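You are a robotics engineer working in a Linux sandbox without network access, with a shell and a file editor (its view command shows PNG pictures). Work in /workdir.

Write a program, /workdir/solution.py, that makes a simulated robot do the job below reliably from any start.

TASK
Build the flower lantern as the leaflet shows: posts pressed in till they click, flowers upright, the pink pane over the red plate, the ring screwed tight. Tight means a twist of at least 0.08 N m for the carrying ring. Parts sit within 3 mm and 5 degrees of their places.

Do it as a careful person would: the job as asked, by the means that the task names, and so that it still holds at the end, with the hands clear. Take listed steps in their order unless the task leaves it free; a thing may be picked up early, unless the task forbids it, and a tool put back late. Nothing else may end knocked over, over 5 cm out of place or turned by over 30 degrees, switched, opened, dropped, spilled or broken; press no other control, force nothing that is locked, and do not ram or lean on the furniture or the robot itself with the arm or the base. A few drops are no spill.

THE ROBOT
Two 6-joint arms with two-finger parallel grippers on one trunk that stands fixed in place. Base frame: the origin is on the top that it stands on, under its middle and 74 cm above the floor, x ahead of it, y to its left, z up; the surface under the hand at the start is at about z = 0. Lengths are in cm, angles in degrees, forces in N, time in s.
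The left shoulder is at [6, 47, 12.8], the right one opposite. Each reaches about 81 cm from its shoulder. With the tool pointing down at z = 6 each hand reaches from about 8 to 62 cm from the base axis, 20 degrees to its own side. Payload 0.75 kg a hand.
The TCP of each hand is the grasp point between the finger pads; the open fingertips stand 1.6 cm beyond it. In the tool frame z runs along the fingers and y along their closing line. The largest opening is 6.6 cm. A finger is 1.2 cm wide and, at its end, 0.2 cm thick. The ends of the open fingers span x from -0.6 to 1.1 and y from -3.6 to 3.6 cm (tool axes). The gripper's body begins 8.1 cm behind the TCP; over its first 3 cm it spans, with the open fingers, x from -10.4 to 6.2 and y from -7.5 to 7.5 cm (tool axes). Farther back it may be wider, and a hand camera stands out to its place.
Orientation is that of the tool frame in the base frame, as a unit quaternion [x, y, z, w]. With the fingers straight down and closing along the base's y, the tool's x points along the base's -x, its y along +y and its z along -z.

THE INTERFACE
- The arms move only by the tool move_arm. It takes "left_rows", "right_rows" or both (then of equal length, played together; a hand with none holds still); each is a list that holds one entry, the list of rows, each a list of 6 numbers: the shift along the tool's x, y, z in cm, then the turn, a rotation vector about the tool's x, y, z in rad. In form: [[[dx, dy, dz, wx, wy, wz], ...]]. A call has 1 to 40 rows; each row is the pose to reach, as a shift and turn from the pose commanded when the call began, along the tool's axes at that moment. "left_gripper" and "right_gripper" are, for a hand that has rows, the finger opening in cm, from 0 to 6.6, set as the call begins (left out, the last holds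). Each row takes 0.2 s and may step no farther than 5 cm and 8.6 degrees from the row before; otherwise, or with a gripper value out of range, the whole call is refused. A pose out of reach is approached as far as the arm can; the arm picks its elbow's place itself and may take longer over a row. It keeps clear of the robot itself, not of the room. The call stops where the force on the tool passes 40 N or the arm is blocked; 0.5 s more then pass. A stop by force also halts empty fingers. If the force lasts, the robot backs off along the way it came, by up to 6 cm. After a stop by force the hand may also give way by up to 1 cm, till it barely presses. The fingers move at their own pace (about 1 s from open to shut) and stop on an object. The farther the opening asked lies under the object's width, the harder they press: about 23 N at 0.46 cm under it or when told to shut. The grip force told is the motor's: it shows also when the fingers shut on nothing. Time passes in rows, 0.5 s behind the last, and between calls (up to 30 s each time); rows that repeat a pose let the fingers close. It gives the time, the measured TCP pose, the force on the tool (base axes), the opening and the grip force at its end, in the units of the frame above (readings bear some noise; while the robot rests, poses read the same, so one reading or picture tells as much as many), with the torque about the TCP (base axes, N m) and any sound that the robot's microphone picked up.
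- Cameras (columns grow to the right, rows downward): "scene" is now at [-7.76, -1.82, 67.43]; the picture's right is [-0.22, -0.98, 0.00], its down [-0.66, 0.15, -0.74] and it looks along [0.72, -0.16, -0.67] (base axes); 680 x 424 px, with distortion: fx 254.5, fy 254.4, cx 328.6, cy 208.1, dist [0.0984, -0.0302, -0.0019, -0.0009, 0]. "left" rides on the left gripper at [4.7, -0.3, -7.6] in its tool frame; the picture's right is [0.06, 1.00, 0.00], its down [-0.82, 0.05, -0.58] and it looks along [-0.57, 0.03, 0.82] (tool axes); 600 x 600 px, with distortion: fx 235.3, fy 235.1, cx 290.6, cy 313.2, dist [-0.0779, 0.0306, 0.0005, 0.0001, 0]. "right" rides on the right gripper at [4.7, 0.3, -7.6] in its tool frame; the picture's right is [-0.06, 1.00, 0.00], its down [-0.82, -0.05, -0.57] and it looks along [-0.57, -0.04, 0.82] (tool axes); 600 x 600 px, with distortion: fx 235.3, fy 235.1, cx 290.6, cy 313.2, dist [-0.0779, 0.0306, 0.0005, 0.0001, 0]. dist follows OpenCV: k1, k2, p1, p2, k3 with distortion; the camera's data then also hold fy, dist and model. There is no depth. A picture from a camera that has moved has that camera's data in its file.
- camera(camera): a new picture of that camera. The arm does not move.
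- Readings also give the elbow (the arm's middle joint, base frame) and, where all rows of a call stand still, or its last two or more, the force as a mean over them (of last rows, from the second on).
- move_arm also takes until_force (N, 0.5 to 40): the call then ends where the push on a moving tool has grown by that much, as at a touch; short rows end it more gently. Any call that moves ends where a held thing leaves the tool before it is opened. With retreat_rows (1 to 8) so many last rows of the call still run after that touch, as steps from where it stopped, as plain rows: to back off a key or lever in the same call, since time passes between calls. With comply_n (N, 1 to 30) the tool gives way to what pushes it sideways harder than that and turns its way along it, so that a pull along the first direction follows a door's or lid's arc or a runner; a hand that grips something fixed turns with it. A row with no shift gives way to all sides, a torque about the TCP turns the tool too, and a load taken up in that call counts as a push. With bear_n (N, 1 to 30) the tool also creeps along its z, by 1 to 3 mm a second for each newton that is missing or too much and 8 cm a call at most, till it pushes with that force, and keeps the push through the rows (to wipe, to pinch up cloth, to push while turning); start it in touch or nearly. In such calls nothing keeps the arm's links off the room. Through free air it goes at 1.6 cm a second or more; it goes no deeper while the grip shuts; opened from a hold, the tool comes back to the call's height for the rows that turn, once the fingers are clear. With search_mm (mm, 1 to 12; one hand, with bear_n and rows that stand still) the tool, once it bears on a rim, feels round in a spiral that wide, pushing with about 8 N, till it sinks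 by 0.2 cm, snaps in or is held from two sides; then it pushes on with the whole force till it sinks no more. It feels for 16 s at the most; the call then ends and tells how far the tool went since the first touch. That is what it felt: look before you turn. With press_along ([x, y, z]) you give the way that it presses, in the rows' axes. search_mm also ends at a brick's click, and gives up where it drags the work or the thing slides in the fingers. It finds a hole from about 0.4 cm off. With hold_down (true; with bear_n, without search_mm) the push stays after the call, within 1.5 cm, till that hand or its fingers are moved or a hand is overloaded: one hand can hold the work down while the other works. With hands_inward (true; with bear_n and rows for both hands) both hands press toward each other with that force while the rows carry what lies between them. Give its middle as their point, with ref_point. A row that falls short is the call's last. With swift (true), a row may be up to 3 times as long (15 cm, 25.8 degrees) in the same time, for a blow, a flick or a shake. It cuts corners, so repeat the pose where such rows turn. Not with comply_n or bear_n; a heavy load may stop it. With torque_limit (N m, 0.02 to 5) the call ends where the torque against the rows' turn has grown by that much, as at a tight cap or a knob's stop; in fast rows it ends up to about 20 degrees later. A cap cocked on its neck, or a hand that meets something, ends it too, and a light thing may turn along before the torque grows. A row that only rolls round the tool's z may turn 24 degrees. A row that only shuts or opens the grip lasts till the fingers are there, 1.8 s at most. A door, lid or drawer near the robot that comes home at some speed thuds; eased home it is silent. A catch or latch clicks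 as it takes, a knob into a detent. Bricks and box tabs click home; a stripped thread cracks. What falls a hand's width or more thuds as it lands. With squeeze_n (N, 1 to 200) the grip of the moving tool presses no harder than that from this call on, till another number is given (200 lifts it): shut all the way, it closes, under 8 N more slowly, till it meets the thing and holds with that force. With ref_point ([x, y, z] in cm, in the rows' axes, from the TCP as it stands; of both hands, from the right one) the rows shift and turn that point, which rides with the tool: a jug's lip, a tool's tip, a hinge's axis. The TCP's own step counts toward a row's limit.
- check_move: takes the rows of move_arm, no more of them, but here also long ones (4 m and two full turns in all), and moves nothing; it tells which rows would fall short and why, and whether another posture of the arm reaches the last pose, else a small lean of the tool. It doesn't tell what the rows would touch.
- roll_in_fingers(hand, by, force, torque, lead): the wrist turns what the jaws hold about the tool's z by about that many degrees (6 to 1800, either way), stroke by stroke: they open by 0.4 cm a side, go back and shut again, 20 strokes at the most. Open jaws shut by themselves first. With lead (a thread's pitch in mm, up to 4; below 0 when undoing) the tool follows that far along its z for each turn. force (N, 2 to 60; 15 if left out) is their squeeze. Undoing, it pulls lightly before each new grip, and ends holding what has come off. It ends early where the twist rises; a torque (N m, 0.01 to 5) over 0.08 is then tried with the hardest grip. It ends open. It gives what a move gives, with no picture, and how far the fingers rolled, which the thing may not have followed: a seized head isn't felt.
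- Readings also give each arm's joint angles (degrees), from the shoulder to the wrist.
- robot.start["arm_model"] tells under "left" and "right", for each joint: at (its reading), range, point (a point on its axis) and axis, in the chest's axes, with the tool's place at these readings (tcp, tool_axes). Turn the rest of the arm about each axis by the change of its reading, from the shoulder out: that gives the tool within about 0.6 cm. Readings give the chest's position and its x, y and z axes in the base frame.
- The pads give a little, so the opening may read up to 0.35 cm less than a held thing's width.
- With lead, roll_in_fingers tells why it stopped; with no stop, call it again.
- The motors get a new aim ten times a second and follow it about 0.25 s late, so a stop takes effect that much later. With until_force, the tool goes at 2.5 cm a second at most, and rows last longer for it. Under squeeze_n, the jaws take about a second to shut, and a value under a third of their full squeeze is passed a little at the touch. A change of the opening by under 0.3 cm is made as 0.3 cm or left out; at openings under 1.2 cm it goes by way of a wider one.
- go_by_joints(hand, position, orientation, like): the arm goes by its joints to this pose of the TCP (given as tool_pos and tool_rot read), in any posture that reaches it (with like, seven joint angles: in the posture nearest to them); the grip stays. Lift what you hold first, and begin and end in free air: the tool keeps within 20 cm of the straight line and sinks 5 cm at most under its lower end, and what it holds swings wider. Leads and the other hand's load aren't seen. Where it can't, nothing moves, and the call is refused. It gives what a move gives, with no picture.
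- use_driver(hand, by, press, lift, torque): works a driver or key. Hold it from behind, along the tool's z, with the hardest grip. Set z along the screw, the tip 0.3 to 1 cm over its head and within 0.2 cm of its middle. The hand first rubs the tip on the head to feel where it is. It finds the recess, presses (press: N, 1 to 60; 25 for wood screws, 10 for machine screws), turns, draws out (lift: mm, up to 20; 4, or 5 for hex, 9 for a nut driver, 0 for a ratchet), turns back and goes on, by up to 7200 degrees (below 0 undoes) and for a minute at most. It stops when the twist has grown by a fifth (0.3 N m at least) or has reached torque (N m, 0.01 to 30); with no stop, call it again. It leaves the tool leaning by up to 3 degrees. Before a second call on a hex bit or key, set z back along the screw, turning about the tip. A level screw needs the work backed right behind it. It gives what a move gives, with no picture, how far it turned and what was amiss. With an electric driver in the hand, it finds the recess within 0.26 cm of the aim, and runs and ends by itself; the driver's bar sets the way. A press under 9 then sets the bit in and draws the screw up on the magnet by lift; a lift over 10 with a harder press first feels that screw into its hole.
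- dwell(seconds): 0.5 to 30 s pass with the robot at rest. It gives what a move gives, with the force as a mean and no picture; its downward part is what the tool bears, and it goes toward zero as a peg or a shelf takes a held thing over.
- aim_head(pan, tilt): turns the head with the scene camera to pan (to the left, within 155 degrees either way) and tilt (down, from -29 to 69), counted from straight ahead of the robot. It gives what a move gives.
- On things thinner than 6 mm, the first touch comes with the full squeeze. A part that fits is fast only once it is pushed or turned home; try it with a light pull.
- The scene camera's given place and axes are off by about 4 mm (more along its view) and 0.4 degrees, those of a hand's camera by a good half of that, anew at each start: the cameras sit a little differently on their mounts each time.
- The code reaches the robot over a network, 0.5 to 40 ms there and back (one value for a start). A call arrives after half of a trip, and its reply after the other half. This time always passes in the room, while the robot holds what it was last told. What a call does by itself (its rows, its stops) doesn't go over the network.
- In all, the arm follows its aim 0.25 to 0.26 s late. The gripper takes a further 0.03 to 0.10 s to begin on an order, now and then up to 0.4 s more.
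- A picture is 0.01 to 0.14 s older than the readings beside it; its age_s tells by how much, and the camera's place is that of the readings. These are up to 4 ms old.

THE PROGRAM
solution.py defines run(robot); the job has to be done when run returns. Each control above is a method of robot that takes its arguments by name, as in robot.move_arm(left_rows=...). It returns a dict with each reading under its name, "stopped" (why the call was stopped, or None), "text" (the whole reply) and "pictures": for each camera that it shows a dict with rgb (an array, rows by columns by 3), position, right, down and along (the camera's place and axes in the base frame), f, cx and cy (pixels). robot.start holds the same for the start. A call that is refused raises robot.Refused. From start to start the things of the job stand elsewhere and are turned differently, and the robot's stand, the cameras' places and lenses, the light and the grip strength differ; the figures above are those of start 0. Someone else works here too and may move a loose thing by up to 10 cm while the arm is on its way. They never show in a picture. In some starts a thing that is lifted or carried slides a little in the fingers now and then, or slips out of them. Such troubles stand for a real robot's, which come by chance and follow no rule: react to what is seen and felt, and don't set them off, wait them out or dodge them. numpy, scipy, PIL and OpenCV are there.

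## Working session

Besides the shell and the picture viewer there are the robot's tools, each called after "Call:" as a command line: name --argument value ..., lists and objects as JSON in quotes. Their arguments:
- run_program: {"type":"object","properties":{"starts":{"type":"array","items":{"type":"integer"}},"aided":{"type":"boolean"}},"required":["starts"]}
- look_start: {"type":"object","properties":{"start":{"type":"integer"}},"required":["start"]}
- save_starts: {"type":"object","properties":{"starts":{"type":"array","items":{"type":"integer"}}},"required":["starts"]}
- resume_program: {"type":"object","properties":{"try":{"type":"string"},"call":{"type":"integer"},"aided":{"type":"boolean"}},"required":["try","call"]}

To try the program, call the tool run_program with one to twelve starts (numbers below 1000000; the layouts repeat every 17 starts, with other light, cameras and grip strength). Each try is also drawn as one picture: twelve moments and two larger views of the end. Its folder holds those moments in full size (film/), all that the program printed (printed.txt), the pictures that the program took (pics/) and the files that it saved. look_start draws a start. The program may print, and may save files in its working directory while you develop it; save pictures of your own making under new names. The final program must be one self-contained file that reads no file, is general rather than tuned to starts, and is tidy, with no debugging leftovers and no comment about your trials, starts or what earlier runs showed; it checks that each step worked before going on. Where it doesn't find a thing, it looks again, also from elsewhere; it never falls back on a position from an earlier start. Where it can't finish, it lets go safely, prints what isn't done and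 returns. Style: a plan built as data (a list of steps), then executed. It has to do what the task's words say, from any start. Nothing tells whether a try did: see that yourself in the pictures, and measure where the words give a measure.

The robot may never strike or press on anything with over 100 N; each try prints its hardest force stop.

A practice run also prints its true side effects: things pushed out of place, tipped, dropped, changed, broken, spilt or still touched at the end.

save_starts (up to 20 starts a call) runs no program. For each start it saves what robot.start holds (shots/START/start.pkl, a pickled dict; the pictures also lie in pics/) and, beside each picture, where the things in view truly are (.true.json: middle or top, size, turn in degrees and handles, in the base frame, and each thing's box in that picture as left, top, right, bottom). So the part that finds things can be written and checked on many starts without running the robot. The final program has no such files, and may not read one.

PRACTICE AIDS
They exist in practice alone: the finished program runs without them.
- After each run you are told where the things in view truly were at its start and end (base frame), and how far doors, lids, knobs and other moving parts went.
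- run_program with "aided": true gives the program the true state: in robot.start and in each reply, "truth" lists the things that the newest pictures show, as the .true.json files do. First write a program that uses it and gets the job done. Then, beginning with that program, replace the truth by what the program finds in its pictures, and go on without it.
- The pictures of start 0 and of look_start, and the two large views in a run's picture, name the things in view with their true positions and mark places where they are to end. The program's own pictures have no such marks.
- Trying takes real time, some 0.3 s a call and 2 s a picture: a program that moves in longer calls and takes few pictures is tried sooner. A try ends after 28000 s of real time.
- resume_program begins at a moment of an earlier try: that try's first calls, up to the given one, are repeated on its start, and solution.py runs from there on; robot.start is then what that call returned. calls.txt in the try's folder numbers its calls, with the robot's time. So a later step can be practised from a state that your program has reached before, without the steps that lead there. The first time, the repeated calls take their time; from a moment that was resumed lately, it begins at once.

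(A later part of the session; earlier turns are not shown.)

```bash
cd /workdir && for s in 3 9; do echo "-- $s"; grep -v "^  File\|^    \(raise\|self\|require\|action\|offer\|arm\|pick\|set_down\|leave\)\|Traceback\|\^\^\|~~" runs/023_start$s/log.txt | grep -B9 -m1 "^Trouble in trying to \(blue\|yellow\|green\|pink\)" | cut -c1-200; done; grep -h "is_at" -B4 runs/023_start{4,7,11,0}/log.txt | grep -A0 xxx; grep -h -A7 "^  down" runs/023_start{4,7}/log.txt | grep "refit [bygp]\|is_at" | cut -c1-150
```

```text
-- 3
  rel green [ 0.06 -4.89 15.82] lean 0.3 err [-0.04 -0.19 -0.08] tilt 0 foot [11.4, 22.7] base [41.0, -11.8, 1.2] -90.0
  is_at [ 0.01 -0.07  0.06 -0.17 -0.11 -0.36]
  down [ 0.22 -0.2   0.41 -0.11 -0.06 -0.56] [-0.3, 0.5, 5.1] [ 0.14  0.78  0.73 -0.06 -0.65  0.01]
  refit wood [84] [0.98] [ 0.03 -0.14  0.01  0.05 -0.03  0.24]
  refit wood [85] [0.95] [-0.45  0.28 -0.16  0.33  0.74  0.06]
  refit green [84, 85] [0.81 0.82 0.84] [ 0.55 -0.03  0.01  0.26  0.18  0.06]
  joint 0.97
  rel green [ 0.56 -4.67  6.77] lean 0.9 err [ 0.36 -0.07 -0.03] tilt 0 foot [2.4, 13.6] base [41.0, -11.8, 1.2] -90.0
  is_at [ 0.51  0.12  0.01  0.26  0.15 -0.19]
Trouble in trying to green: the part does not sit in its place
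-- 9
  rel pink [ 4.55 -0.18 15.6 ] lean 1.4 err [ 0.05 -0.08  0.1 ] tilt 1 foot [11.1, 22.3] base [39.9, -12.0, 1.2] 90.0
  is_at [-0.01 -0.01 -0.22  0.42 -0.94 -0.23]
  down [ 0.09  0.2   0.16  0.4  -0.4  -0.23] [2.0, 1.1, 4.9] [ 0.02  0.99 -0.2  -0.07  0.81 -0.05]
  refit wood [97] [0.94] [-0.03  0.01  0.03  0.1   0.    0.08]
  refit wood [98] [0.73 0.91] [ 0.14  0.25 -0.1  -0.43  0.02 -0.25]
  refit pink [97, 98] [0.75 0.79 0.86] [-0.18  0.62 -0.03  2.62  0.58 -0.5 ]
  joint 0.92
  rel pink [4.57 0.31 6.76] lean 3.5 err [-0.03  0.31 -0.04] tilt 0 foot [2.4, 13.6] base [39.8, -12.0, 1.2] 90.0
  is_at [-0.19  0.65 -0.05  2.89  0.9  -1.51]
Trouble in trying to pink: the part does not sit in its place
  refit blue [66, 67] [0.98] [ 0.06 -0.11 -0.02 -0.35 -0.18  0.08]
  is_at [ 0.04 -0.11 -0.02 -0.38  0.05  0.02]
  refit yellow [76, 77] [0.99] [-0.03  0.09 -0.26  0.19 -0.09 -0.18]
  is_at [-0.04  0.17 -0.26  0.19 -0.19  0.08]
  refit green [86, 87] [0.97] [-0.08  0.14  0.01  0.34  0.08 -0.29]
  is_at [-0.08  0.06  0.    0.31  0.04 -0.08]
  refit pink [96, 97] [0.98] [ 0.32 -0.12  0.05 -0.68 -0.07 -0.28]
  is_at [ 0.01 -0.11  0.02 -0.65  0.09 -0.28]
  refit blue [58, 59] [0.97] [-0.06  0.15 -0.27  0.04 -0.22 -0.35]
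  is_at [ 0.04  0.18 -0.27 -0.01 -0.31 -0.21]
  refit yellow [69, 70] [0.98] [ 0.    0.01 -0.19 -0.11 -0.22 -0.11]
  is_at [-0.01 -0.1  -0.23 -0.15  0.   -0.02]
  refit green [79, 80] [0.98] [ 0.3   0.02 -0.19 -0.12 -0.12 -0.11]
  is_at [ 0.27 -0.11 -0.22 -0.25  0.05  0.  ]
  refit pink [89, 90] [0.99] [-0.07  0.27  0.07  0.01 -0.14 -0.06]
  is_at [-0.01  0.28  0.04  0.13 -0.12  0.04]
```

```bash
cd /workdir && wc -l src/*.py dev/*.py && cat mk.sh && cat src/a_geom.py src/b_shapes.py
```

```text
    96 src/a_geom.py
   155 src/b_shapes.py
   222 src/c_vision.py
   120 src/d_seek.py
   221 src/e_arm.py
   258 src/f_bench.py
   178 src/g_hand.py
   258 src/h_steps.py
    67 src/i_plan.py
    56 dev/arm.py
    29 dev/cam.py
    15 dev/common.py
    51 dev/dry.py
    15 dev/e1.py
    33 dev/e10.py
    31 dev/e11.py
    35 dev/e12.py
     7 dev/e2.py
    32 dev/e3.py
    25 dev/e4.py
    22 dev/e5.py
    38 dev/e6.py
    28 dev/e7.py
    32 dev/e8.py
    37 dev/e9.py
     5 dev/ed.py
    55 dev/fit0.py
    71 dev/hooks.py
    61 dev/kin.py
    65 dev/lib.py
    15 dev/mont.py
    30 dev/mot0.py
     2 dev/r0.py
     4 dev/r1.py
    10 dev/r2.py
    11 dev/r3.py
     6 dev/show_ring.py
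    13 dev/st.py
     7 dev/t.py
    10 dev/t2.py
    24 dev/world.py
    16 dev/x0.py
    11 dev/x1.py
     8 dev/x2.py
    18 dev/x3.py
  2503 total
#!/bin/bash
cd /workdir; cat src/[a-z]_*.py dev/hooks.py "$@" > solution.py; python -m py_compile solution.py
"""Builds the flower lantern: light, posts, panes, roof and ring, in the leaflet's order.

Every part is found by fitting its shape to the pictures.  Both arms are first calibrated on
the lantern base; the right hand then does the fitting, and the left hand brings it what lies
out of its reach.  Lengths are in cm, angles in degrees, poses are 4 x 4 matrices.
"""
import collections
import itertools

import cv2
import numpy as np
from scipy.ndimage import gaussian_filter1d
from scipy.optimize import least_squares
from scipy.spatial import ConvexHull
from scipy.spatial.transform import Rotation

# ---------------------------------------------------------------------------------- geometry

X, Y, Z = np.eye(3)


def rot(vector):
    return cv2.Rodrigues(np.radians(np.asarray(vector, float)))[0]


def rotvec(R):
    return np.degrees(Rotation.from_matrix(R[:3, :3]).as_rotvec())


def pose(place=(0, 0, 0), R=np.eye(3)):
    T = np.eye(4)
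    T[:3, :3], T[:3, 3] = R, place
    return T


def spin(degrees, axis=Z):
    return pose(R=rot(degrees * axis))


def inverse(T):
    return pose(-T[:3, :3].T @ T[:3, 3], T[:3, :3].T)


def apply(T, points):
    return np.asarray(points, float) @ T[:3, :3].T + T[:3, 3]


def raised(T, height):
    return pose(height * Z) @ T


def nudged(T, twist):
    """T shifted, and turned about its own origin, along the base axes."""
    return pose(T[:3, 3] + twist[:3], rot(twist[3:]) @ T[:3, :3])


def offset(T, origin):
    """The twist that nudges origin into T."""
    return np.r_[T[:3, 3] - origin[:3, 3], rotvec(T[:3, :3] @ origin[:3, :3].T)]


def norm(vector):
    return np.linalg.norm(vector, axis=-1)


def unit(vector):
    return vector / (norm(vector)[..., None] + 1e-12)


def bearing(vector):
    return np.degrees(np.arctan2(vector[1], vector[0]))


def wrap(angle, period=360):
    return (angle + period / 2) % period - period / 2


def lean(T):
    return np.degrees(np.arccos(np.clip(T[2, 2], -1, 1)))


def upright(T):
    """T with its z axis set vertical."""
    return pose(T[:3, 3], rot(lean(T) * unit(np.cross(T[:3, 2], Z))) @ T[:3, :3])


def nearest(T, like, period=90):
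    """T spun about its own z by whole periods, so that it is turned most like another pose."""
    return T @ spin(period * round(bearing(T[:3, :3].T @ like[:3, 0]) / period))


def tool(place, heading, tilt=0., roll=0.):
    """A hand's pose; its fingers lean by tilt from straight down toward heading."""
    return pose(place, rot(heading * Z) @ rot((180 - tilt) * Y) @ rot(roll * Z))


# ------------------------------------------------------------------------------------ shapes


def outline(half_x, half_y, z, x=0., y=0.):
    return np.array([[x + i * half_x, y + j * half_y, z]
                     for i, j in ((1, 1), (-1, 1), (-1, -1), (1, -1))])


def circle(radius, z, count=24):
    angles = np.arange(count) * 2 * np.pi / count
    return np.c_[radius * np.cos(angles), radius * np.sin(angles), np.full(count, z)]


def block(half_x, half_y, bottom, top, x=0., y=0.):
    return np.r_[outline(half_x, half_y, bottom, x, y), outline(half_x, half_y, top, x, y)]


def disc(radius, bottom, top, count=24):
    return np.r_[circle(radius, bottom, count), circle(radius, top, count)]


def fourfold(points):
    return [apply(spin(90 * k), points) for k in range(4)]


def edge_points(a, b, normals, widths):
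    """Rows of point, step to the next, both faces' normals and their widths along an edge."""
    count = int(np.ceil(4 * norm(b - a) ** .7))
    points = a + np.outer((np.arange(count) + .5) / count, b - a)
    return np.c_[points, np.tile(np.r_[(b - a) / count, normals[0], normals[1], widths], (count, 1))]


def rim(points):
    return [(a, b, Z) for a, b in zip(points, np.roll(points, 1, 0))]


class Shape:
    """Convex solids of one colour, and marks on their faces: lines as (start, end, normal)."""

    def __init__(self, colour, solids, marks=()):
        self.colour = colour
        self.solids = solids
        hulls = [ConvexHull(solid) for solid in solids]
        planes = [np.unique(hull.equations.round(4), axis=0) for hull in hulls]
        most = max(map(len, planes))
        self.planes = np.array([np.resize(p, (most, 4)) for p in planes])
        self.corners = np.vstack(solids)
        self.middle = (self.corners.min(0) + self.corners.max(0)) / 2
        self.radius = norm(self.corners - self.middle).max()
        cloud = np.random.default_rng(0).uniform(self.corners.min(0), self.corners.max(0), (2000, 3))
        self.inner = cloud[self.distance(cloud) < 0][:48]
        edges = np.vstack([edge for hull in hulls for edge in self._edges(hull)])
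        points, n1, n2 = edges[:, :3], edges[:, 6:9], edges[:, 9:12]
        seam = np.any([self.distance(points + .03 * a - .01 * b) < 0
                       for a, b in ((n1, n2), (n2, n1))], axis=0)
        self.edges = np.vstack([edges[~seam]] + [edge_points(a, b, (n, n), (1, 1)) for a, b, n in marks])

    @staticmethod
    def _edges(hull):
        for i, corner in np.ndindex(hull.neighbors.shape):
            j = hull.neighbors[i, corner]
            planes = hull.equations[[i, j]]
            if i < j and planes[0, :3] @ planes[1, :3] < .9999:
                a, b = hull.points[np.delete(hull.simplices[i], corner)]
                reach = norm(np.cross(hull.points - a, unit(b - a)))
                widths = [reach[abs(hull.points @ p[:3] + p[3]) < 1e-3].max() for p in planes]
                yield edge_points(a, b, planes[:, :3], widths)

    def distance(self, points):
        """About how far points lie outside the shape."""
        return (self.planes[..., :3] @ points.T + self.planes[..., 3:]).max(1).min(0)

    def hit(self, origin, rays):
        """The multiple of each ray at which it enters the shape."""
        slope = self.planes[..., :3] @ rays.T + 1e-12
        steps = -(self.planes[..., :3] @ origin + self.planes[..., 3])[..., None] / slope
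        enter = np.where(slope < 0, steps, -np.inf).max(1)
        leave = np.where(slope > 0, steps, np.inf).min(1)
        return np.where((enter < leave) & (enter > 0), enter, np.inf).min(0)


def hoop(radius, thickness, height, count):
    """The pieces of a ring that stands in the x-z plane."""
    section = circle(thickness, 0, 8) + radius * X
    cuts = [apply(spin(360 * k / count, Y), section) + height * Z for k in range(count + 1)]
    return [np.r_[a, b] for a, b in zip(cuts, cuts[1:])]


BASE_TOP, POST_TOP, SOCKET, SOCKET_FLOOR, WELL_FLOOR = 2.4, 13.9, 4.7, 1.2, 1.
BASE = Shape('wood', [block(6.8, 6.8, 0, BASE_TOP)],
             sum(map(rim, fourfold(outline(.62, .62, BASE_TOP, SOCKET, SOCKET))), rim(circle(2, BASE_TOP))))
LIGHT = Shape('white', [disc(1.9, 0, 3), np.r_[circle(.2, 3, 8), circle(.47, 3.7, 8), circle(.08, 5, 8)]])
POST = Shape('white', [block(.46, .46, 1.2, 12.65)] + fourfold(
    np.r_[block(.33, .33, 1.2, 12.2, .57, .57), outline(.185, .185, 12.7, .565, .565)]),
    [mark for y in (-.24, .24) for mark in fourfold([[.9, y, 1.2], [.9, y, 12.2], X])])
PANES = {colour: Shape(colour, [block(4.2, .2, 0, 11.2)])
         for colour in ('blue', 'yellow', 'green', 'pink')}
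ROOF = Shape('teal', [block(6.6, 6.6, 0, .75),
                      np.r_[block(6.8, 6.8, .75, 1.27), outline(1.6, 1.6, 3.85)],
                      block(1.6, 1.6, 3.85, 5.95), disc(.3, 5.95, 6.7, 12)])
RING = Shape('gold', [np.r_[disc(.88, 0, .88, 12), circle(.35, 1.28, 12)]] + hoop(1.42, .29, 2.55, 16))
HOLDERS = {POST: Shape('table', [block(5.2, 5.2, -1.1, -.2), block(2.5, 2.5, -.2, 1.2)]),
           **dict.fromkeys(PANES.values(), Shape('table', [block(4.6, .9, 0, 2)]))}
FINGER = Shape('dark', [np.r_[outline(.55, .1, 1.6, 0, .15), outline(2.9, .7, -5.5, 0, 1.4)],
                        block(2.2, 1.6, -8.1, -3.8, 0, 2.3)])
PALM = Shape('dark', [block(3, 7.5, -15, -8.1), block(1.6, 2, -11, -7, 4.6),
                      block(3.7, 4, -15, -9, -6.7), block(3, 3.5, -22, -15)])
LIMB = Shape('dark', [block(2.5, 3, -3, 30)])


class Body:
    """A shape at a pose, which may ride with a carrier: an arm or another body."""

    def __init__(self, shape, T):
        self.shape, self.local, self.carrier = shape, T, None

    @property
    def T(self):
        return self.carrier.T @ self.local if self.carrier else self.local

    @T.setter
    def T(self, T):
        self.local = inverse(self.carrier.T) @ T if self.carrier else T

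    def ride(self, carrier):
        T, self.carrier = self.T, carrier
        self.T = T

    @property
    def middle(self):
        return apply(self.T, self.shape.middle)

    @property
    def bottom(self):
        return apply(self.T, self.shape.corners)[:, 2].min()

    @property
    def points(self):
        return apply(self.T, self.shape.edges[::2, :3])

    def distance(self, points):
        return self.shape.distance(apply(inverse(self.T), points))

    def gap(self, other, enough=3.):
        """About how far two bodies are apart, or enough if they are farther."""
        if max(a.distance(b.middle[None])[0] - b.shape.radius
               for a, b in ((self, other), (other, self))) > enough:
            return enough
        return min(enough, self.distance(other.points).min(), other.distance(self.points).min())


def hand_bodies(T, gap):
    return [Body(PALM, T)] + [Body(FINGER, T @ spin(turn) @ pose(gap / 2 * Y)) for turn in (0, 180)]
```

```bash
cd /workdir && cat src/e_arm.py
```

```text
# -------------------------------------------------------------------------------------- arms

SHOULDERS = {'left': np.array([6., 47., 12.8]), 'right': np.array([6., -47., 12.8])}
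UPPER_ARM, FOREARM, HAND = np.array([6., 0., 30.]), 30., 20.
LOWEST, HIGHEST = np.array([-150, -95, 28, -160, 12, -165]), np.array([150, 66, 165, 160, 119, 165])
SAG = np.array([0, -1., -.45, 0, 0, 0])         # command less joint angle, without friction
PLAY = np.array([.12, .8, .3, .15, .1, .15])    # what friction adds to that while a joint moves
GIVE = np.array([0, .125, .143])                # degrees per N, for each cm that a degree lowers the hand
WAIST, SHOULDER, ELBOW, _, _, WRIST = np.eye(6)
OPEN = 6.6


class Trouble(Exception):
    """A step did not go as it should."""


def require(condition, otherwise):
    if not condition:
        raise Trouble(otherwise)


def links(side, q):
    """The poses of the upper arm, the forearm and the tool at these joint angles."""
    upper = pose(SHOULDERS[side], rot(q[0] * Z) @ rot(q[1] * Y))
    fore = upper @ pose(UPPER_ARM, rot(q[2] * Y))
    wrist = fore @ pose(FOREARM * Z, rot(q[3] * Z) @ rot(q[4] * Y) @ rot(q[5] * Z))
    return upper, fore, wrist @ pose(HAND * Z)


def joints(side, T):
    """The joint angles for a tool pose, elbow up; the arm is stretched if it falls short."""
    wrist = T[:3, 3] - HAND * T[:3, 2] - SHOULDERS[side]
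    upper, crook = norm(UPPER_ARM), np.arctan2(UPPER_ARM[0], UPPER_ARM[2])
    bend = np.arccos(np.clip((wrist @ wrist - upper ** 2 - FOREARM ** 2) / (2 * upper * FOREARM), -1, 1))
    rise = (np.arctan2(norm(wrist[:2]), wrist[2])
            - np.arctan2(FOREARM * np.sin(bend), upper + FOREARM * np.cos(bend)))
    M = (rot(bearing(wrist) * Z) @ rot(np.degrees(rise + bend) * Y)).T @ T[:3, :3]
    return np.r_[bearing(wrist), np.degrees([
        rise - crook, bend + crook, np.arctan2(M[1, 2], M[0, 2]),
        np.arccos(np.clip(M[2, 2], -1, 1)), np.arctan2(M[2, 1], -M[2, 0])])]


def read_pose(reply, side):
    return pose(reply[side + '_tool_pos'], Rotation.from_quat(reply[side + '_tool_rot']).as_matrix())


def between(a, b, step):
    """Even steps from a, which is left out, to b."""
    count = max(1, int(np.ceil(np.max(abs(b - a) / step))))
    return [a + (b - a) * (k + 1) / count for k in range(count)]


class Arm:
    """Knows where its hand truly is, and moves it in spite of the soft joints.

    q holds the joint angles as read and command those last ordered.  error is what the
    calibration finds: an offset for each joint, a shift of the arm, and a twist of the camera
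    on its mount.  load is the body in the fingers.
    """

    def __init__(self, robot, side):
        self.robot, self.side = robot, side
        self.mount = inverse(read_pose(robot.start, side)) @ camera_pose(robot.start['pictures'][side])
        self.error = np.zeros(15)
        self.load, self.grip, self.clicked = None, None, False
        self.note(robot.start)
        self.command = self.q + SAG

    def note(self, reply):
        self.reply = reply
        self.clicked |= any(sound in str(reply.get('heard')) for sound in ('snap', 'click'))
        self.gap = reply[self.side + '_finger_gap']
        self.q = joints(self.side, read_pose(reply, self.side))

    def frames(self, q):
        return [pose(self.error[6:9]) @ T for T in links(self.side, q + self.error[:6])]

    @property
    def T(self):
        return self.frames(self.q)[2]

    @property
    def wind(self):
        """How far the command is wound up against each joint."""
        return self.command - SAG - self.q

    def camera(self, q):
        return self.frames(q)[2] @ self.mount @ pose(self.error[9:12], rot(self.error[12:]))

    def solve(self, T):
        return joints(self.side, pose(-self.error[6:9]) @ T) - self.error[:6]

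    def strain(self, T):
        """Zero for a pose well within reach, 1 at its limit, and infinite beyond."""
        q = self.solve(T)
        room = np.min(np.minimum(q - LOWEST, HIGHEST - q) / [20, 10, 30, 30, 15, 30])
        return max(0., 1 - room) if room > 0 else np.inf

    def bodies(self, q, gap):
        upper, fore, hand = self.frames(q)
        return hand_bodies(hand, gap) + [Body(LIMB, upper), Body(LIMB, fore)]

    def hold(self, body):
        if self.load and self.load.carrier is self:
            self.load.ride(None)
        self.load = body
        if body:
            body.ride(self)

    def bringing(self, T):
        """The tool's pose that puts the load at T."""
        return T @ inverse(self.load.local)

    def send(self, commands, **options):
        """Runs through joint commands, in rows that are short enough."""
        path = [self.command]
        for command in commands:
            step = offset(links(self.side, command)[2], links(self.side, path[-1])[2])
            count = int(max(norm(step[:3]) / 4, norm(step[3:]) / 7)) + 1
            path += list(np.linspace(path[-1], command, count + 1)[1:])
        for first in range(1, len(path), 40):
            part = path[first:first + 40]
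            origin = inverse(links(self.side, self.command)[2])
            steps = [origin @ links(self.side, command)[2] for command in part]
            rows = [np.r_[T[:3, 3], np.radians(rotvec(T))].tolist() for T in steps]
            self.note(self.robot.move_arm(**{self.side + '_rows': [rows]}, **options))
            self.command = self.q.copy() if self.reply['stopped'] else part[-1]
            if self.load and self.gap < .1:
                self.hold(None)
                raise Trouble('the part has slipped from the fingers')
            if self.reply['stopped']:
                return require('torque_limit' in options, f'the {self.side} arm was stopped: {self.reply["stopped"]}')

    def follow(self, path, free=True, **options):
        """Runs through joint angles, leading each joint by its friction."""
        last = self.q
        lead = self.wind.clip(-PLAY, PLAY)
        commands, run = [], np.zeros(6)
        for q in path:
            lead = np.where(abs(q - last) > .02, PLAY * np.sign(q - last), lead)
            run = np.where(run * (q - last) < 0, 0, run) + q - last
            commands.append(q + SAG + lead)
            last = q
        self.send(commands, **options)
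        if free:
            self.command = self.q + SAG + np.where(abs(run) > 1.5, lead, self.wind.clip(-PLAY, PLAY))

    def slide(self, *poses, step=1.5, **options):
        """Moves the hand along straight lines."""
        self.follow([self.solve(nudged(a, twist)) for a, b in zip((self.T, *poses), poses)
                     for twist in between(np.zeros(6), offset(b, a), np.repeat([step, 3 * step], 3))], **options)

    def settle(self, T, within=.15):
        """Slides to a pose in free air, and makes up for what the hand falls short."""
        for _ in range(4):
            self.slide(T)
            if norm(self.T[:3, 3] - T[:3, 3]) < within:
                break

    def fingers(self, opening, squeeze=200):
        if opening:
            self.hold(None)
        self.send([self.command], **{self.side + '_gripper': opening, 'squeeze_n': squeeze})

    def roll(self, angle, step=7, **options):
        """Turns the hand about its own axis; gives the torque about the vertical at the end."""
        self.send(between(self.command, self.command + angle * WRIST, step), **options)
        return self.reply[self.side + '_wrist_torque'][2]

    def gains(self, point):
        """Where a point of the load or the empty hand is, and how a degree of waist, shoulder and elbow moves it."""
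        local = apply(self.load.local, point) if self.load else point
        place = apply(self.T, local)
        return place, np.transpose([apply(self.frames(self.q + axis)[2], local) - place
                                    for axis in (WAIST, SHOULDER, ELBOW)])

    def urged(self, turns):
        """The command that takes up the friction of waist, shoulder and elbow and adds these turns."""
        turns = np.r_[turns, 0, 0, 0]
        way = np.sign(turns)
        return self.command + way * np.maximum(PLAY - way * self.wind, 0) + turns

    def aim(self, point, target, within):
        """Works waist and elbow till the shoulder alone would swing a point of the load onto target.

        The wrist's joints, which move in jerks, are left alone.
        """
        last = np.zeros(3)
        for _ in range(6):
            place, gains = self.gains(point)
            turns = np.linalg.solve(gains, target - place)
            print('    aim', turns * norm(gains.T), self.wind[:3])  #dbg
            turns *= (abs(turns) * norm(gains.T) > within) * [.7, 0, .7]
            if not turns.any():
                return
            onward = turns * last > 0
            self.send([self.urged(turns * ~onward) + np.r_[turns * onward, 0, 0, 0]])
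            last = np.where(turns, turns, last)

    def dip(self, point, height):
        """Swings a point of the load down toward a height by the shoulder; gives the height it reaches."""
        place, gains = self.gains(point)
        slack = self.wind * (WAIST + ELBOW)
        goal = self.urged([0, (height - place[2]) / gains[2, 1], 0]) - slack
        self.send([self.command - slack] + between(self.command - slack, goal, .25))
        return self.gains(point)[0][2]

    def press(self, force):
        """Pushes down harder and harder, up to a force or till something clicks, without straying."""
        start, steps = self.q, int(np.ceil(force / 4))
        drops = [self.T[2, 3] - self.frames(start + axis)[2][2, 3] for axis in (WAIST, SHOULDER, ELBOW)]
        turns = force / steps * GIVE * drops
        self.send([self.urged(turns)])
        for _ in range(steps - 1):
            print('    press', self.q - start, self.reply[self.side + '_contact_force'], self.wind)  #dbg
            if self.clicked:
                break
            self.send([self.command + .7 * (start - self.q) + np.r_[turns, 0, 0, 0]])

    def relax(self):
        self.send([self.q + SAG])
```

```bash
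cd /workdir && cat src/f_bench.py
```

```text
# ------------------------------------------------------------------------------------- bench

LEAFLET = Body(Shape('white', [np.r_[outline(12.5, 27, 0, 18, -4.5), outline(6, 27, 27, 11.5, -4.5)]]), pose())
PARTS = [ROOF, *PANES.values(), POST, POST, POST, POST, LIGHT, RING]
ARM_DOUBT = np.array([1, 1, 1, 3, 3, 3, .7, .7, .7, .3, .3, .3, .25, .25, .25])
NEAR = np.array([.5, .5, .4, 2., 2., 3.])       # the doubt in a pose just found
STEADY = np.array([.3, .3, .2, .4, .4, 1.5])    # the same for the base
STATIONS = (0, 20, 0), (-35, 35, 50), (-30, 50, -40), (0, 50, 0), (30, 50, 40), (35, 35, -50)
PARKED = (42, 40, 25), -35, 0       # place, heading and tilt of the left hand; the right mirrors it
OUTLOOKS = ([((50, 22, 22), -25, 0), ((34, 14, 25), 10, 0), PARKED],
            [((56, 34, 20), -65, 15), ((50, 4, 24), -35, 30), ((31, 30, 22), -10, 0), PARKED])


class Bench:
    """The robot, and what it knows of the things on the table."""

    def __init__(self, robot):
        self.robot = robot
        self.arms = self.left, self.right = Arm(robot, 'left'), Arm(robot, 'right')
        self.tints = {name: View(picture).table_tint() for name, picture in robot.start['pictures'].items()}
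        self.head = camera_pose(robot.start['pictures']['scene'])
        self.base = None
        self.plate = None       # the turn about the base's z that brings its -y side to the red plate
        self.parts, self.holders = [], []
        self.witness = None     # the arm whose camera watches the other at work on the lantern
        self.floor = 15.        # the height that travelling hands keep above

    @property
    def things(self):
        return self.parts + self.holders + ([self.base] if self.base else [])

    @property
    def framework(self):
        """What the next part has to be fitted to."""
        return self.fitted(ROOF) or [self.base] + self.fitted(POST)

    def others(self, *bodies):
        return [thing for thing in self.things if thing not in bodies]

    def fitted(self, shape):
        return [part for part in self.parts if part.shape is shape and part.carrier is self.base]

    def other(self, arm):
        return self.right if arm is self.left else self.left

    def part(self, shape):
        """A part of this shape that is still to be fitted: one in a hand, or else the leftmost."""
        parts = [part for part in self.parts if part.shape is shape and part.carrier is not self.base]
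        require(parts, 'the part is not in sight')
        return max(parts, key=lambda part: (part.carrier is not None, part.middle[1]))

    def clearance(self, arm, q, gap=None, spare=()):
        """How near the arm and its load come to anything but the spare bodies, up to 3 cm."""
        own = arm.bodies(q, gap or arm.gap)
        palm, other = own[0], self.other(arm)
        if arm.load and arm.load not in spare:
            own.append(Body(arm.load.shape, palm.T @ arm.load.local))
        scene = self.others(arm.load, *spare) + [LEAFLET]
        if other not in spare:
            scene += other.bodies(other.q, other.gap)
        return min(palm.bottom - BOARD, *(a.gap(b) for a in own for b in scene))

    def travel(self, arm, T):
        """Takes a hand to a pose by its joints, over whatever is in the way."""
        def room(q):
            tip = arm.frames(q)[2]
            bottom = Body(arm.load.shape, tip @ arm.load.local).bottom if arm.load else tip[2, 3] - 2
            return min(self.clearance(arm, q), bottom - self.floor)

        start, goal = arm.q, arm.solve(T)
        if abs(start - goal).max() < 1.5:
            return
        margin = min(2., room(start), room(goal)) - .3
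        for lift in (0, 5, 10, 15, 22, 30, 40):
            stops = start, start - lift * SHOULDER, goal - lift * SHOULDER, goal
            path = [q for a, b in zip(stops, stops[1:]) if abs(a - b).max() > .01
                    for q in between(a, b, [3, 3, 4, 6, 6, 7])]
            if all(room(q) > margin for q in path):
                return arm.follow(path)
        raise Trouble(f'the {arm.side} arm has no free way')

    def mirrored(self, arm, place, heading, tilt):
        out = 1 if arm is self.left else -1
        return tool(np.multiply(place, [1, out, 1]), heading * out, tilt)

    def park(self, arm):
        self.witness = None
        self.travel(arm, self.mirrored(arm, *PARKED))

    def is_free(self, arm, T, spare=()):
        return arm.strain(T) < .8 and self.clearance(arm, arm.solve(T), spare=spare) > 2.5

    def look(self, arm=None):
        """A view from this arm's camera, or from the head."""
        name = arm.side if arm else 'scene'
        readings = self.robot.dwell(seconds=.6)
        view = View(self.robot.camera(camera=name)['pictures'][name])
        for each in self.arms:
            each.note(readings)
            view.hands += each.bodies(each.q, each.gap)[slice(1, 3) if each is arm else slice(None)]
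        view.T, view.tint = arm.camera(arm.q) if arm else self.head, self.tints[name]
        return view

    def outlook(self, eyes, target, arms, spare=()):
        """An arm and a pose from which it sees target, with its camera at one of the first eyes."""
        options = []
        for arm, (rank, eye), turn, tilt, roll in itertools.product(
                arms, enumerate(eyes), (-60, -30, 0, 30, 60), (0, 15, 30, 45, 60), range(-120, 121, 30)):
            T = tool(eye, bearing(eye - SHOULDERS[arm.side]) + turn, tilt, roll) @ pose(-arm.mount[:3, 3])
            sight = apply(inverse(T @ arm.mount), target)
            aside = norm((sight[:2] / sight[2] - [0, -.6]) / [.8, .3])
            if sight[2] > 0 and aside < 1:
                options.append((aside + arm.strain(T) + abs(roll) / 200 + rank / 5, arm, T))
        for _, arm, T in sorted(options, key=lambda option: option[0]):
            if self.is_free(arm, T, spare):
                return arm, T
        raise Trouble('there is no place to look from')

    def call_witness(self, arm):
        """Has the other hand watch the lantern from where it sees most of what this hand cannot."""
        middle = np.r_[arm.T[:2, 3], 15]
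        eyes = [middle + apply(spin(turn), (out, 0, up))
                for turn in range(90, 151, 15) for out, up in ((24, 14), (24, 20))]
        eyes.sort(key=lambda eye: -abs(unit(eye - middle) @ arm.T[:3, 1]))
        self.witness, T = self.outlook(eyes, middle, [self.other(arm)])
        self.travel(self.witness, T)

    def refit(self, views, body, slack):
        """Corrects a body's pose from views, and tells how well they bear it out."""
        def rated(T, slack, reaches):
            body.T = T
            return fit(views, marks, others, {body: slack}, reaches), body.T

        def best():
            return max(results, key=lambda result: result[0])

        marks = self.framework if body is self.base else [body]
        others, start = self.others(body), body.T
        results = [rated(start, slack, (7, 5, 3, 2, 2))]
        if best()[0] < .85:
            results.append(rated(start, slack, (18, 13, 9, 6, 4, 3, 2, 2)))
        if best()[0] < .85:
            matcher = Matcher(views, body.shape, others, body.middle)
            starts = [start]
            if body.carrier:
                starts.append(matcher.climb(start, np.array([.4, .2, .4, 0, 4, 0]), frame=body.carrier.T))
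            steps = np.array([.3, .3, .3, 2, 2, 2] if body.carrier else [.8, .8, .4, 0, 0, 4])
            results += [rated(matcher.climb(T, steps), slack, (5, 3, 2, 2)) for T in starts]
        if body.shape is POST:
            T = best()[1]
            results += [rated(T @ pose(shift * Z), slack / 3, (2, 2, 2)) for shift in (-.5, -.3, -.15, .15, .3, .5)]
        support, body.T = best() if best()[0] > .5 else (0., start)
        print('  refit', body.shape.colour, [v.number for v in views], np.array([r[0] for r in results]), offset(body.T, start))  #dbg
        return support

    def align(self, view):
        """Corrects a view's pose by where it shows the lantern; tells how well it does show it."""
        known = self.base.T
        support = self.refit([view], self.base, STEADY)
        view.T, self.base.T = known @ inverse(self.base.T) @ view.T, known
        return support

    def spot_base(self):
        """The base as the head sees it, and that view."""
        view = self.look()
        base = seek([view], BASE, [])
        require(base, 'the base is not in sight')
        fit([view], [base], [], {base: LOOSE * [1, 1, .01, .01, .01, 1]}, (4, 3, 2, 2))
        return base, view

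    def take_station(self, arm, target, turn, tilt, roll):
        """Points a hand at target from above, turned from the arm's own bearing by turn."""
        heading = bearing(target - SHOULDERS[arm.side]) + turn
        for angle in sorted(range(0, 65, 5), key=lambda angle: abs(angle - tilt)):
            T = tool(target, heading, angle, roll) @ pose(-21 / np.cos(np.radians(angle)) * Z)
            if self.is_free(arm, T, self.arms):
                return self.travel(arm, T)

    def calibrate(self):
        """Finds the errors of both arms and of the head from pictures of the base."""
        for arm in self.arms:
            self.park(arm)
        base, _ = self.spot_base()
        first, sights = base.T, []
        for arm in self.arms:
            for station in STATIONS:
                self.take_station(arm, apply(base.T, BASE_TOP * Z), *station)
                view, seen = self.look(arm), Body(BASE, base.T)
                if self.refit([view], seen, LOOSE):
                    edges = Outline(view, seen, [])
                    edges.search(2)
                    edges.weight *= edges.seen & (abs(edges.errors()[1]) < 1.2)
                    sights.append((arm, arm.q, edges))
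                    misfit = self.adjust(sights, base, first)
            self.park(arm)
            require(sum(sight[0] is arm for sight in sights) > 3, 'the base is not seen by the hand')
        again, view = self.spot_base()
        print('calibrated', len(sights), misfit, again.T[:3, 3] - first[:3, 3], self.left.error, self.right.error)  #dbg
        require(norm(again.T[:3, 3] - first[:3, 3]) < .4 and misfit < 1, 'the base has been moved')
        fit([view], [base], [], {view: np.full(6, .5)})
        self.head, self.base = view.T, base

    def adjust(self, sights, base, first):
        """Fits the arms' errors and the base's place to all sights; gives the misfit in pixels."""
        def residuals(x):
            self.left.error, self.right.error = x[:30].reshape(2, 15) * ARM_DOUBT
            base.T = nudged(first, np.r_[x[30:32], 0, 0, 0, 2 * x[32]])
            errors = []
            for arm, q, edges in sights:
                edges.view.T, edges.body = arm.camera(q), base
                errors.append(edges.errors()[1] * np.sqrt(edges.weight))
            return np.concatenate(errors + [x])

        errors = residuals(least_squares(residuals, np.zeros(33), max_nfev=8).x)
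        return np.sqrt(np.mean(errors[:-33] ** 2))

    def survey(self):
        """Finds the base and every part that is neither fitted nor held."""
        for arm in self.arms:
            self.park(arm)
        views, self.floor = [self.look()], 15.
        for outlooks in OUTLOOKS:
            for arm in self.arms:
                for T in (self.mirrored(arm, *outlook) for outlook in outlooks):
                    if not arm.load and self.is_free(arm, T, self.arms):
                        self.travel(arm, T)
                        views.append(self.look(arm))
            missing = self.take_stock(views)
            if not missing:
                break
        self.floor = 3.
        self.holders = [Body(HOLDERS[part.shape], upright(part.T)) for part in self.parts
                        if part.shape in HOLDERS and not part.carrier and self.base.gap(part) > 1]

    def take_stock(self, views):
        """Finds all loose things anew in views, first where they were; gives the shapes that they don't show."""
        guesses = [part for part in self.parts if not part.carrier]
        self.parts = [part for part in self.parts if part.carrier]
        if fit(views, [self.base], self.parts, {self.base: RESTING}, (4, 3, 2, 2)) < .5:
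            found = seek(views, BASE, [])
            require(found, 'the base is not in sight')
            self.base.T = nearest(found.T, self.base.T)
        for guess in guesses:
            found, trust = study(views, guess, self.things)
            tell(self, found, 'again %.2f' % trust)  #dbg
            if trust > .55 and all(found.gap(part) > -.3 for part in self.parts if not part.carrier):
                self.parts.append(found)
        wanted, missing = list(PARTS), []
        for part in self.parts:
            wanted.remove(part.shape)
        for shape in wanted:
            found = seek(views, shape, self.things)
            tell(self, found, 'survey') if found else print('missing', shape.colour)  #dbg
            if found:
                self.parts.append(found)
            else:
                missing.append(shape)
        return missing
```

```bash
cd /workdir && cat src/g_hand.py
```

```text
# ---------------------------------------------------------------------------------- handling

# A way to take a part: the tool's pose in the part's frame, what speaks against it, the opening
# to come with, the opening that then holds the part, and how far the part is lifted at first.
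Grip = collections.namedtuple('Grip', 'T cost opening width lift')


def grips(point, headings, tilts, depth, opening, width, lift, cost=0.):
    """Grips whose fingers cross a point depth beyond the TCP; the first tilt is the best."""
    return [Grip(tool(point, heading, tilt) @ pose(-depth * Z), cost + abs(tilt - tilts[0]) / 40,
                 opening, width, lift) for heading in headings for tilt in tilts]


HALVES, QUARTERS, ALL_ROUND = (0, 180), (0, 90, 180, 270), range(0, 360, 15)
BASE_GRIPS = [grip for turn in QUARTERS for grip in grips(
    apply(spin(turn), (0, -4.4, 1.6)), (turn, turn + 180), (20, 10, 30, 40), 1.6, OPEN, 4.85, .4)]
LIGHT_GRIPS = grips(2.2 * Z, ALL_ROUND, (25, 0, 12, 35, 45, 55), 1, 5.2, 3.65, 4)
ANY_HEADING, ANY_TILT = range(0, 360, 8), sorted(range(-42, 49, 6), key=abs)
CRAMPED_LIGHT_GRIPS = (grips(2.7 * Z, ANY_HEADING, ANY_TILT, 1.2, 4.7, 3.65, 2.5)
                       + grips(3.8 * Z, ANY_HEADING, ANY_TILT, 1.2, 2, .8, 2.5, 1.))    # by the flame
POST_GRIPS = grips(11.4 * Z, QUARTERS, (15, 5, 25, 35), 0, 4, 1.75, 3)
PANE_SIDE_GRIPS = [grip for turn in HALVES for height in (8.6, 9.4) for grip in grips(
    apply(spin(turn), (-3.8, 0, height)), [turn], (70, 65, 75), 0, 2, .35, 13.5)]
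PANE_TOP_GRIPS = grips(10.4 * Z, HALVES, (25, 20), .4, 2, .35, 0)
ROOF_GRIPS = grips(5.3 * Z, QUARTERS, (25, 15, 35), .8, 5, 3.15, 4)
STANDING_RING_GRIPS = grips(2.55 * Z, (90, 270), (50, 40), 1, 5, 3.1, 4)
NUT_GRIPS = [grip._replace(T=grip.T @ spin(turn)) for turn in HALVES
             for grip in grips(.2 * Z, (90, 270), (95, 101, 90), 1, 4, 1.65, 5)]
HOOP_GRIP = 3.2     # how far above the ring's foot the hoop is held
HOOP_GRIPS = grips(HOOP_GRIP * Z, HALVES, [0], 0, 2.4, .35, 4)

STANDOFF = 5.5      # how far from a part the hand stops to look


def outpost(T, grip):
    """Where a hand looks before it goes to T: behind it, and beside it for a part that is thin."""
    aside = -4 * np.sign(T[0, 1]) if grip.width < .5 else 0
    return T @ pose((0, aside, -STANDOFF))


def effort(bench, arm, poses, opening, spare, limit):
    """What it costs a hand to be at these poses, for its reach and for lack of room; it stops at a limit."""
    strain = cost = max(map(arm.strain, poses))
    for T in poses:
        if cost < limit:
            room = bench.clearance(arm, arm.solve(T), opening, spare)
            cost = max(cost, strain + max(0, 1.8 - room) ** 2) if room > 0 else np.inf
    return cost


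def easiest(bench, arm, body, hold, goals, height, limit=np.inf):
    """The cost and index of the goal to which a hand that holds a body at hold brings it most easily.

    The body must come from height above the goal.
    """
    options, best = [], (limit, None)
    for index, goal in enumerate(goals):
        poses = goal @ hold, raised(goal, height) @ hold
        turning = abs(arm.solve(poses[0]) - arm.solve(body.T @ hold))[3:].max() / 400
        options.append((turning + max(map(arm.strain, poses)), turning, index, poses))
    for least, turning, index, poses in sorted(options, key=lambda option: option[0]):
        if least < best[0]:
            cost = turning + effort(bench, arm, poses, 3., [body, bench.base, bench.other(arm)], best[0] - turning)
            best = (cost, index) if cost < best[0] else best
    return best


def choose(bench, body, arms, ways, goals, height, limit=np.inf):
    """The arm and the grip by which a body is most easily brought to one of the goals, or None."""
    options = []
    for arm, grip in itertools.product(arms, ways):
        T = body.T @ grip.T
        poses = T, outpost(T, grip), raised(T, grip.lift)
        cost = grip.cost + min(.5, norm(offset(poses[1], arm.T) / np.repeat([10, 100], 3)))
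        options.append((cost + max(map(arm.strain, poses)), cost, arm, grip, poses))
    best = None
    for least, cost, arm, grip, poses in sorted(options, key=lambda option: option[0]):
        if least < limit:
            other = bench.other(arm)
            cost += effort(bench, arm, poses, grip.opening, [body] if other.load else [body, other], limit - cost)
            more, index = easiest(bench, arm, body, grip.T, goals, height, limit - cost) if cost < limit else (0, None)
            if index is not None:
                best, limit = (arm, grip), cost + more
    if best: print('  choose', best[0].side, 'cost %.2f tilt %.0f heading %.0f' % (limit, 180 - lean(body.T @ best[1].T), bearing(-(body.T @ best[1].T)[:3, 0])))  #dbg
    return best


def examine(bench, arm, body):
    """Finds from close by how a body lies, loose or in the other hand."""
    view = bench.look(arm)
    trust = bench.refit([view], body, NEAR)
    if trust < .8 and not body.carrier:
        seen, merit = study([view], body, bench.others(body))
        if merit > max(trust, .6):
            body.T = seen.T
            trust = bench.refit([view], body, NEAR)
    tell(bench, body, '  examine %d trust %.2f' % (view.number, trust))  #dbg
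    require(trust, 'the part is not where it was')


def pick(bench, body, arms, ways, goals, height):
    """Takes a body, from its place or from the other hand, by a grip that suits one of the goals."""
    for looks in range(5):
        choice = choose(bench, body, arms, ways, goals, height)
        require(choice, 'there is no way to take hold of the part')
        arm, grip = choice
        ready, other = outpost(body.T @ grip.T, grip), bench.other(arm)
        if looks and norm(offset(ready, arm.T) / np.repeat([2, 15], 3)) < 1:
            break
        require(looks < 4, 'it is not clear how the part lies')
        if not other.load:
            bench.park(other)
        bench.travel(arm, ready)
        arm.fingers(OPEN)
        examine(bench, arm, body)
    arm.fingers(grip.opening)
    arm.slide(body.T @ grip.T @ pose(-3.5 * Z), body.T @ grip.T)
    arm.settle(body.T @ grip.T)
    print('  at grasp', offset(arm.T, body.T @ grip.T))  #dbg
    arm.fingers(0)
    print('  gap', arm.gap, arm.reply[arm.side + '_finger_force'], offset(arm.T, body.T @ grip.T))  #dbg
    arm.grip = grip
    if not max(.15, grip.width * .93 - .2) < arm.gap < grip.width * 1.07 + .25:
        release(arm)
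        raise Trouble('the fingers have missed the part')
    arm.hold(body)
    if other.load is body:
        release(other)
        bench.park(other)
    else:
        arm.slide(raised(arm.T, grip.lift), step=1)


def take(bench, body, arms, ways, goals, height):
    """Has a body in one of these hands; gives that arm, and the goal that it reaches most easily."""
    if body.carrier not in arms:
        pick(bench, body, arms, ways, goals, height)
    arm = body.carrier
    index = easiest(bench, arm, body, inverse(body.local), goals, height)[1]
    require(index is not None, 'the part cannot be brought to its place')
    return arm, goals[index]


def release(arm):
    """Opens the fingers and draws back."""
    arm.fingers(arm.grip.opening)
    arm.slide(arm.T @ pose(-STANDOFF * Z))


def free_spots(bench, body):
    """The places in the middle of the table that are farthest from other things."""
    def room(spot):
        return min(other.distance(spot[None])[0] for other in bench.others(body))

    return sorted(grid((38, -2), (55, 8), 4).reshape(-1, 3), key=room, reverse=True)[:8]


def set_down(bench, arm, T):
    bench.travel(arm, arm.bringing(raised(T, 4)))
    arm.slide(arm.bringing(raised(T, .3)), step=1, free=False)
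    release(arm)


def check(bench, arm, part):
    """Measures a part and the lantern against each other, with the witness if there is one."""
    base, views = bench.base, [bench.look(arm)]
    slack = {base: STEADY, part: NEAR}
    seen = bench.refit(views, base, STEADY)
    if bench.witness:
        views.append(bench.look(bench.witness))
        slack[views[1]] = STEADY
        seen = bench.align(views[1])
    require(seen, 'the lantern is not where it was')
    require(bench.refit(views, part, NEAR), 'the part is not where it should be')
    if bench.witness:
        support = fit(views, bench.framework + [part], bench.things, slack, (5, 3, 2, 2))
        print('  joint %.2f' % support)  #dbg
    rel(bench, part)  #dbg
```

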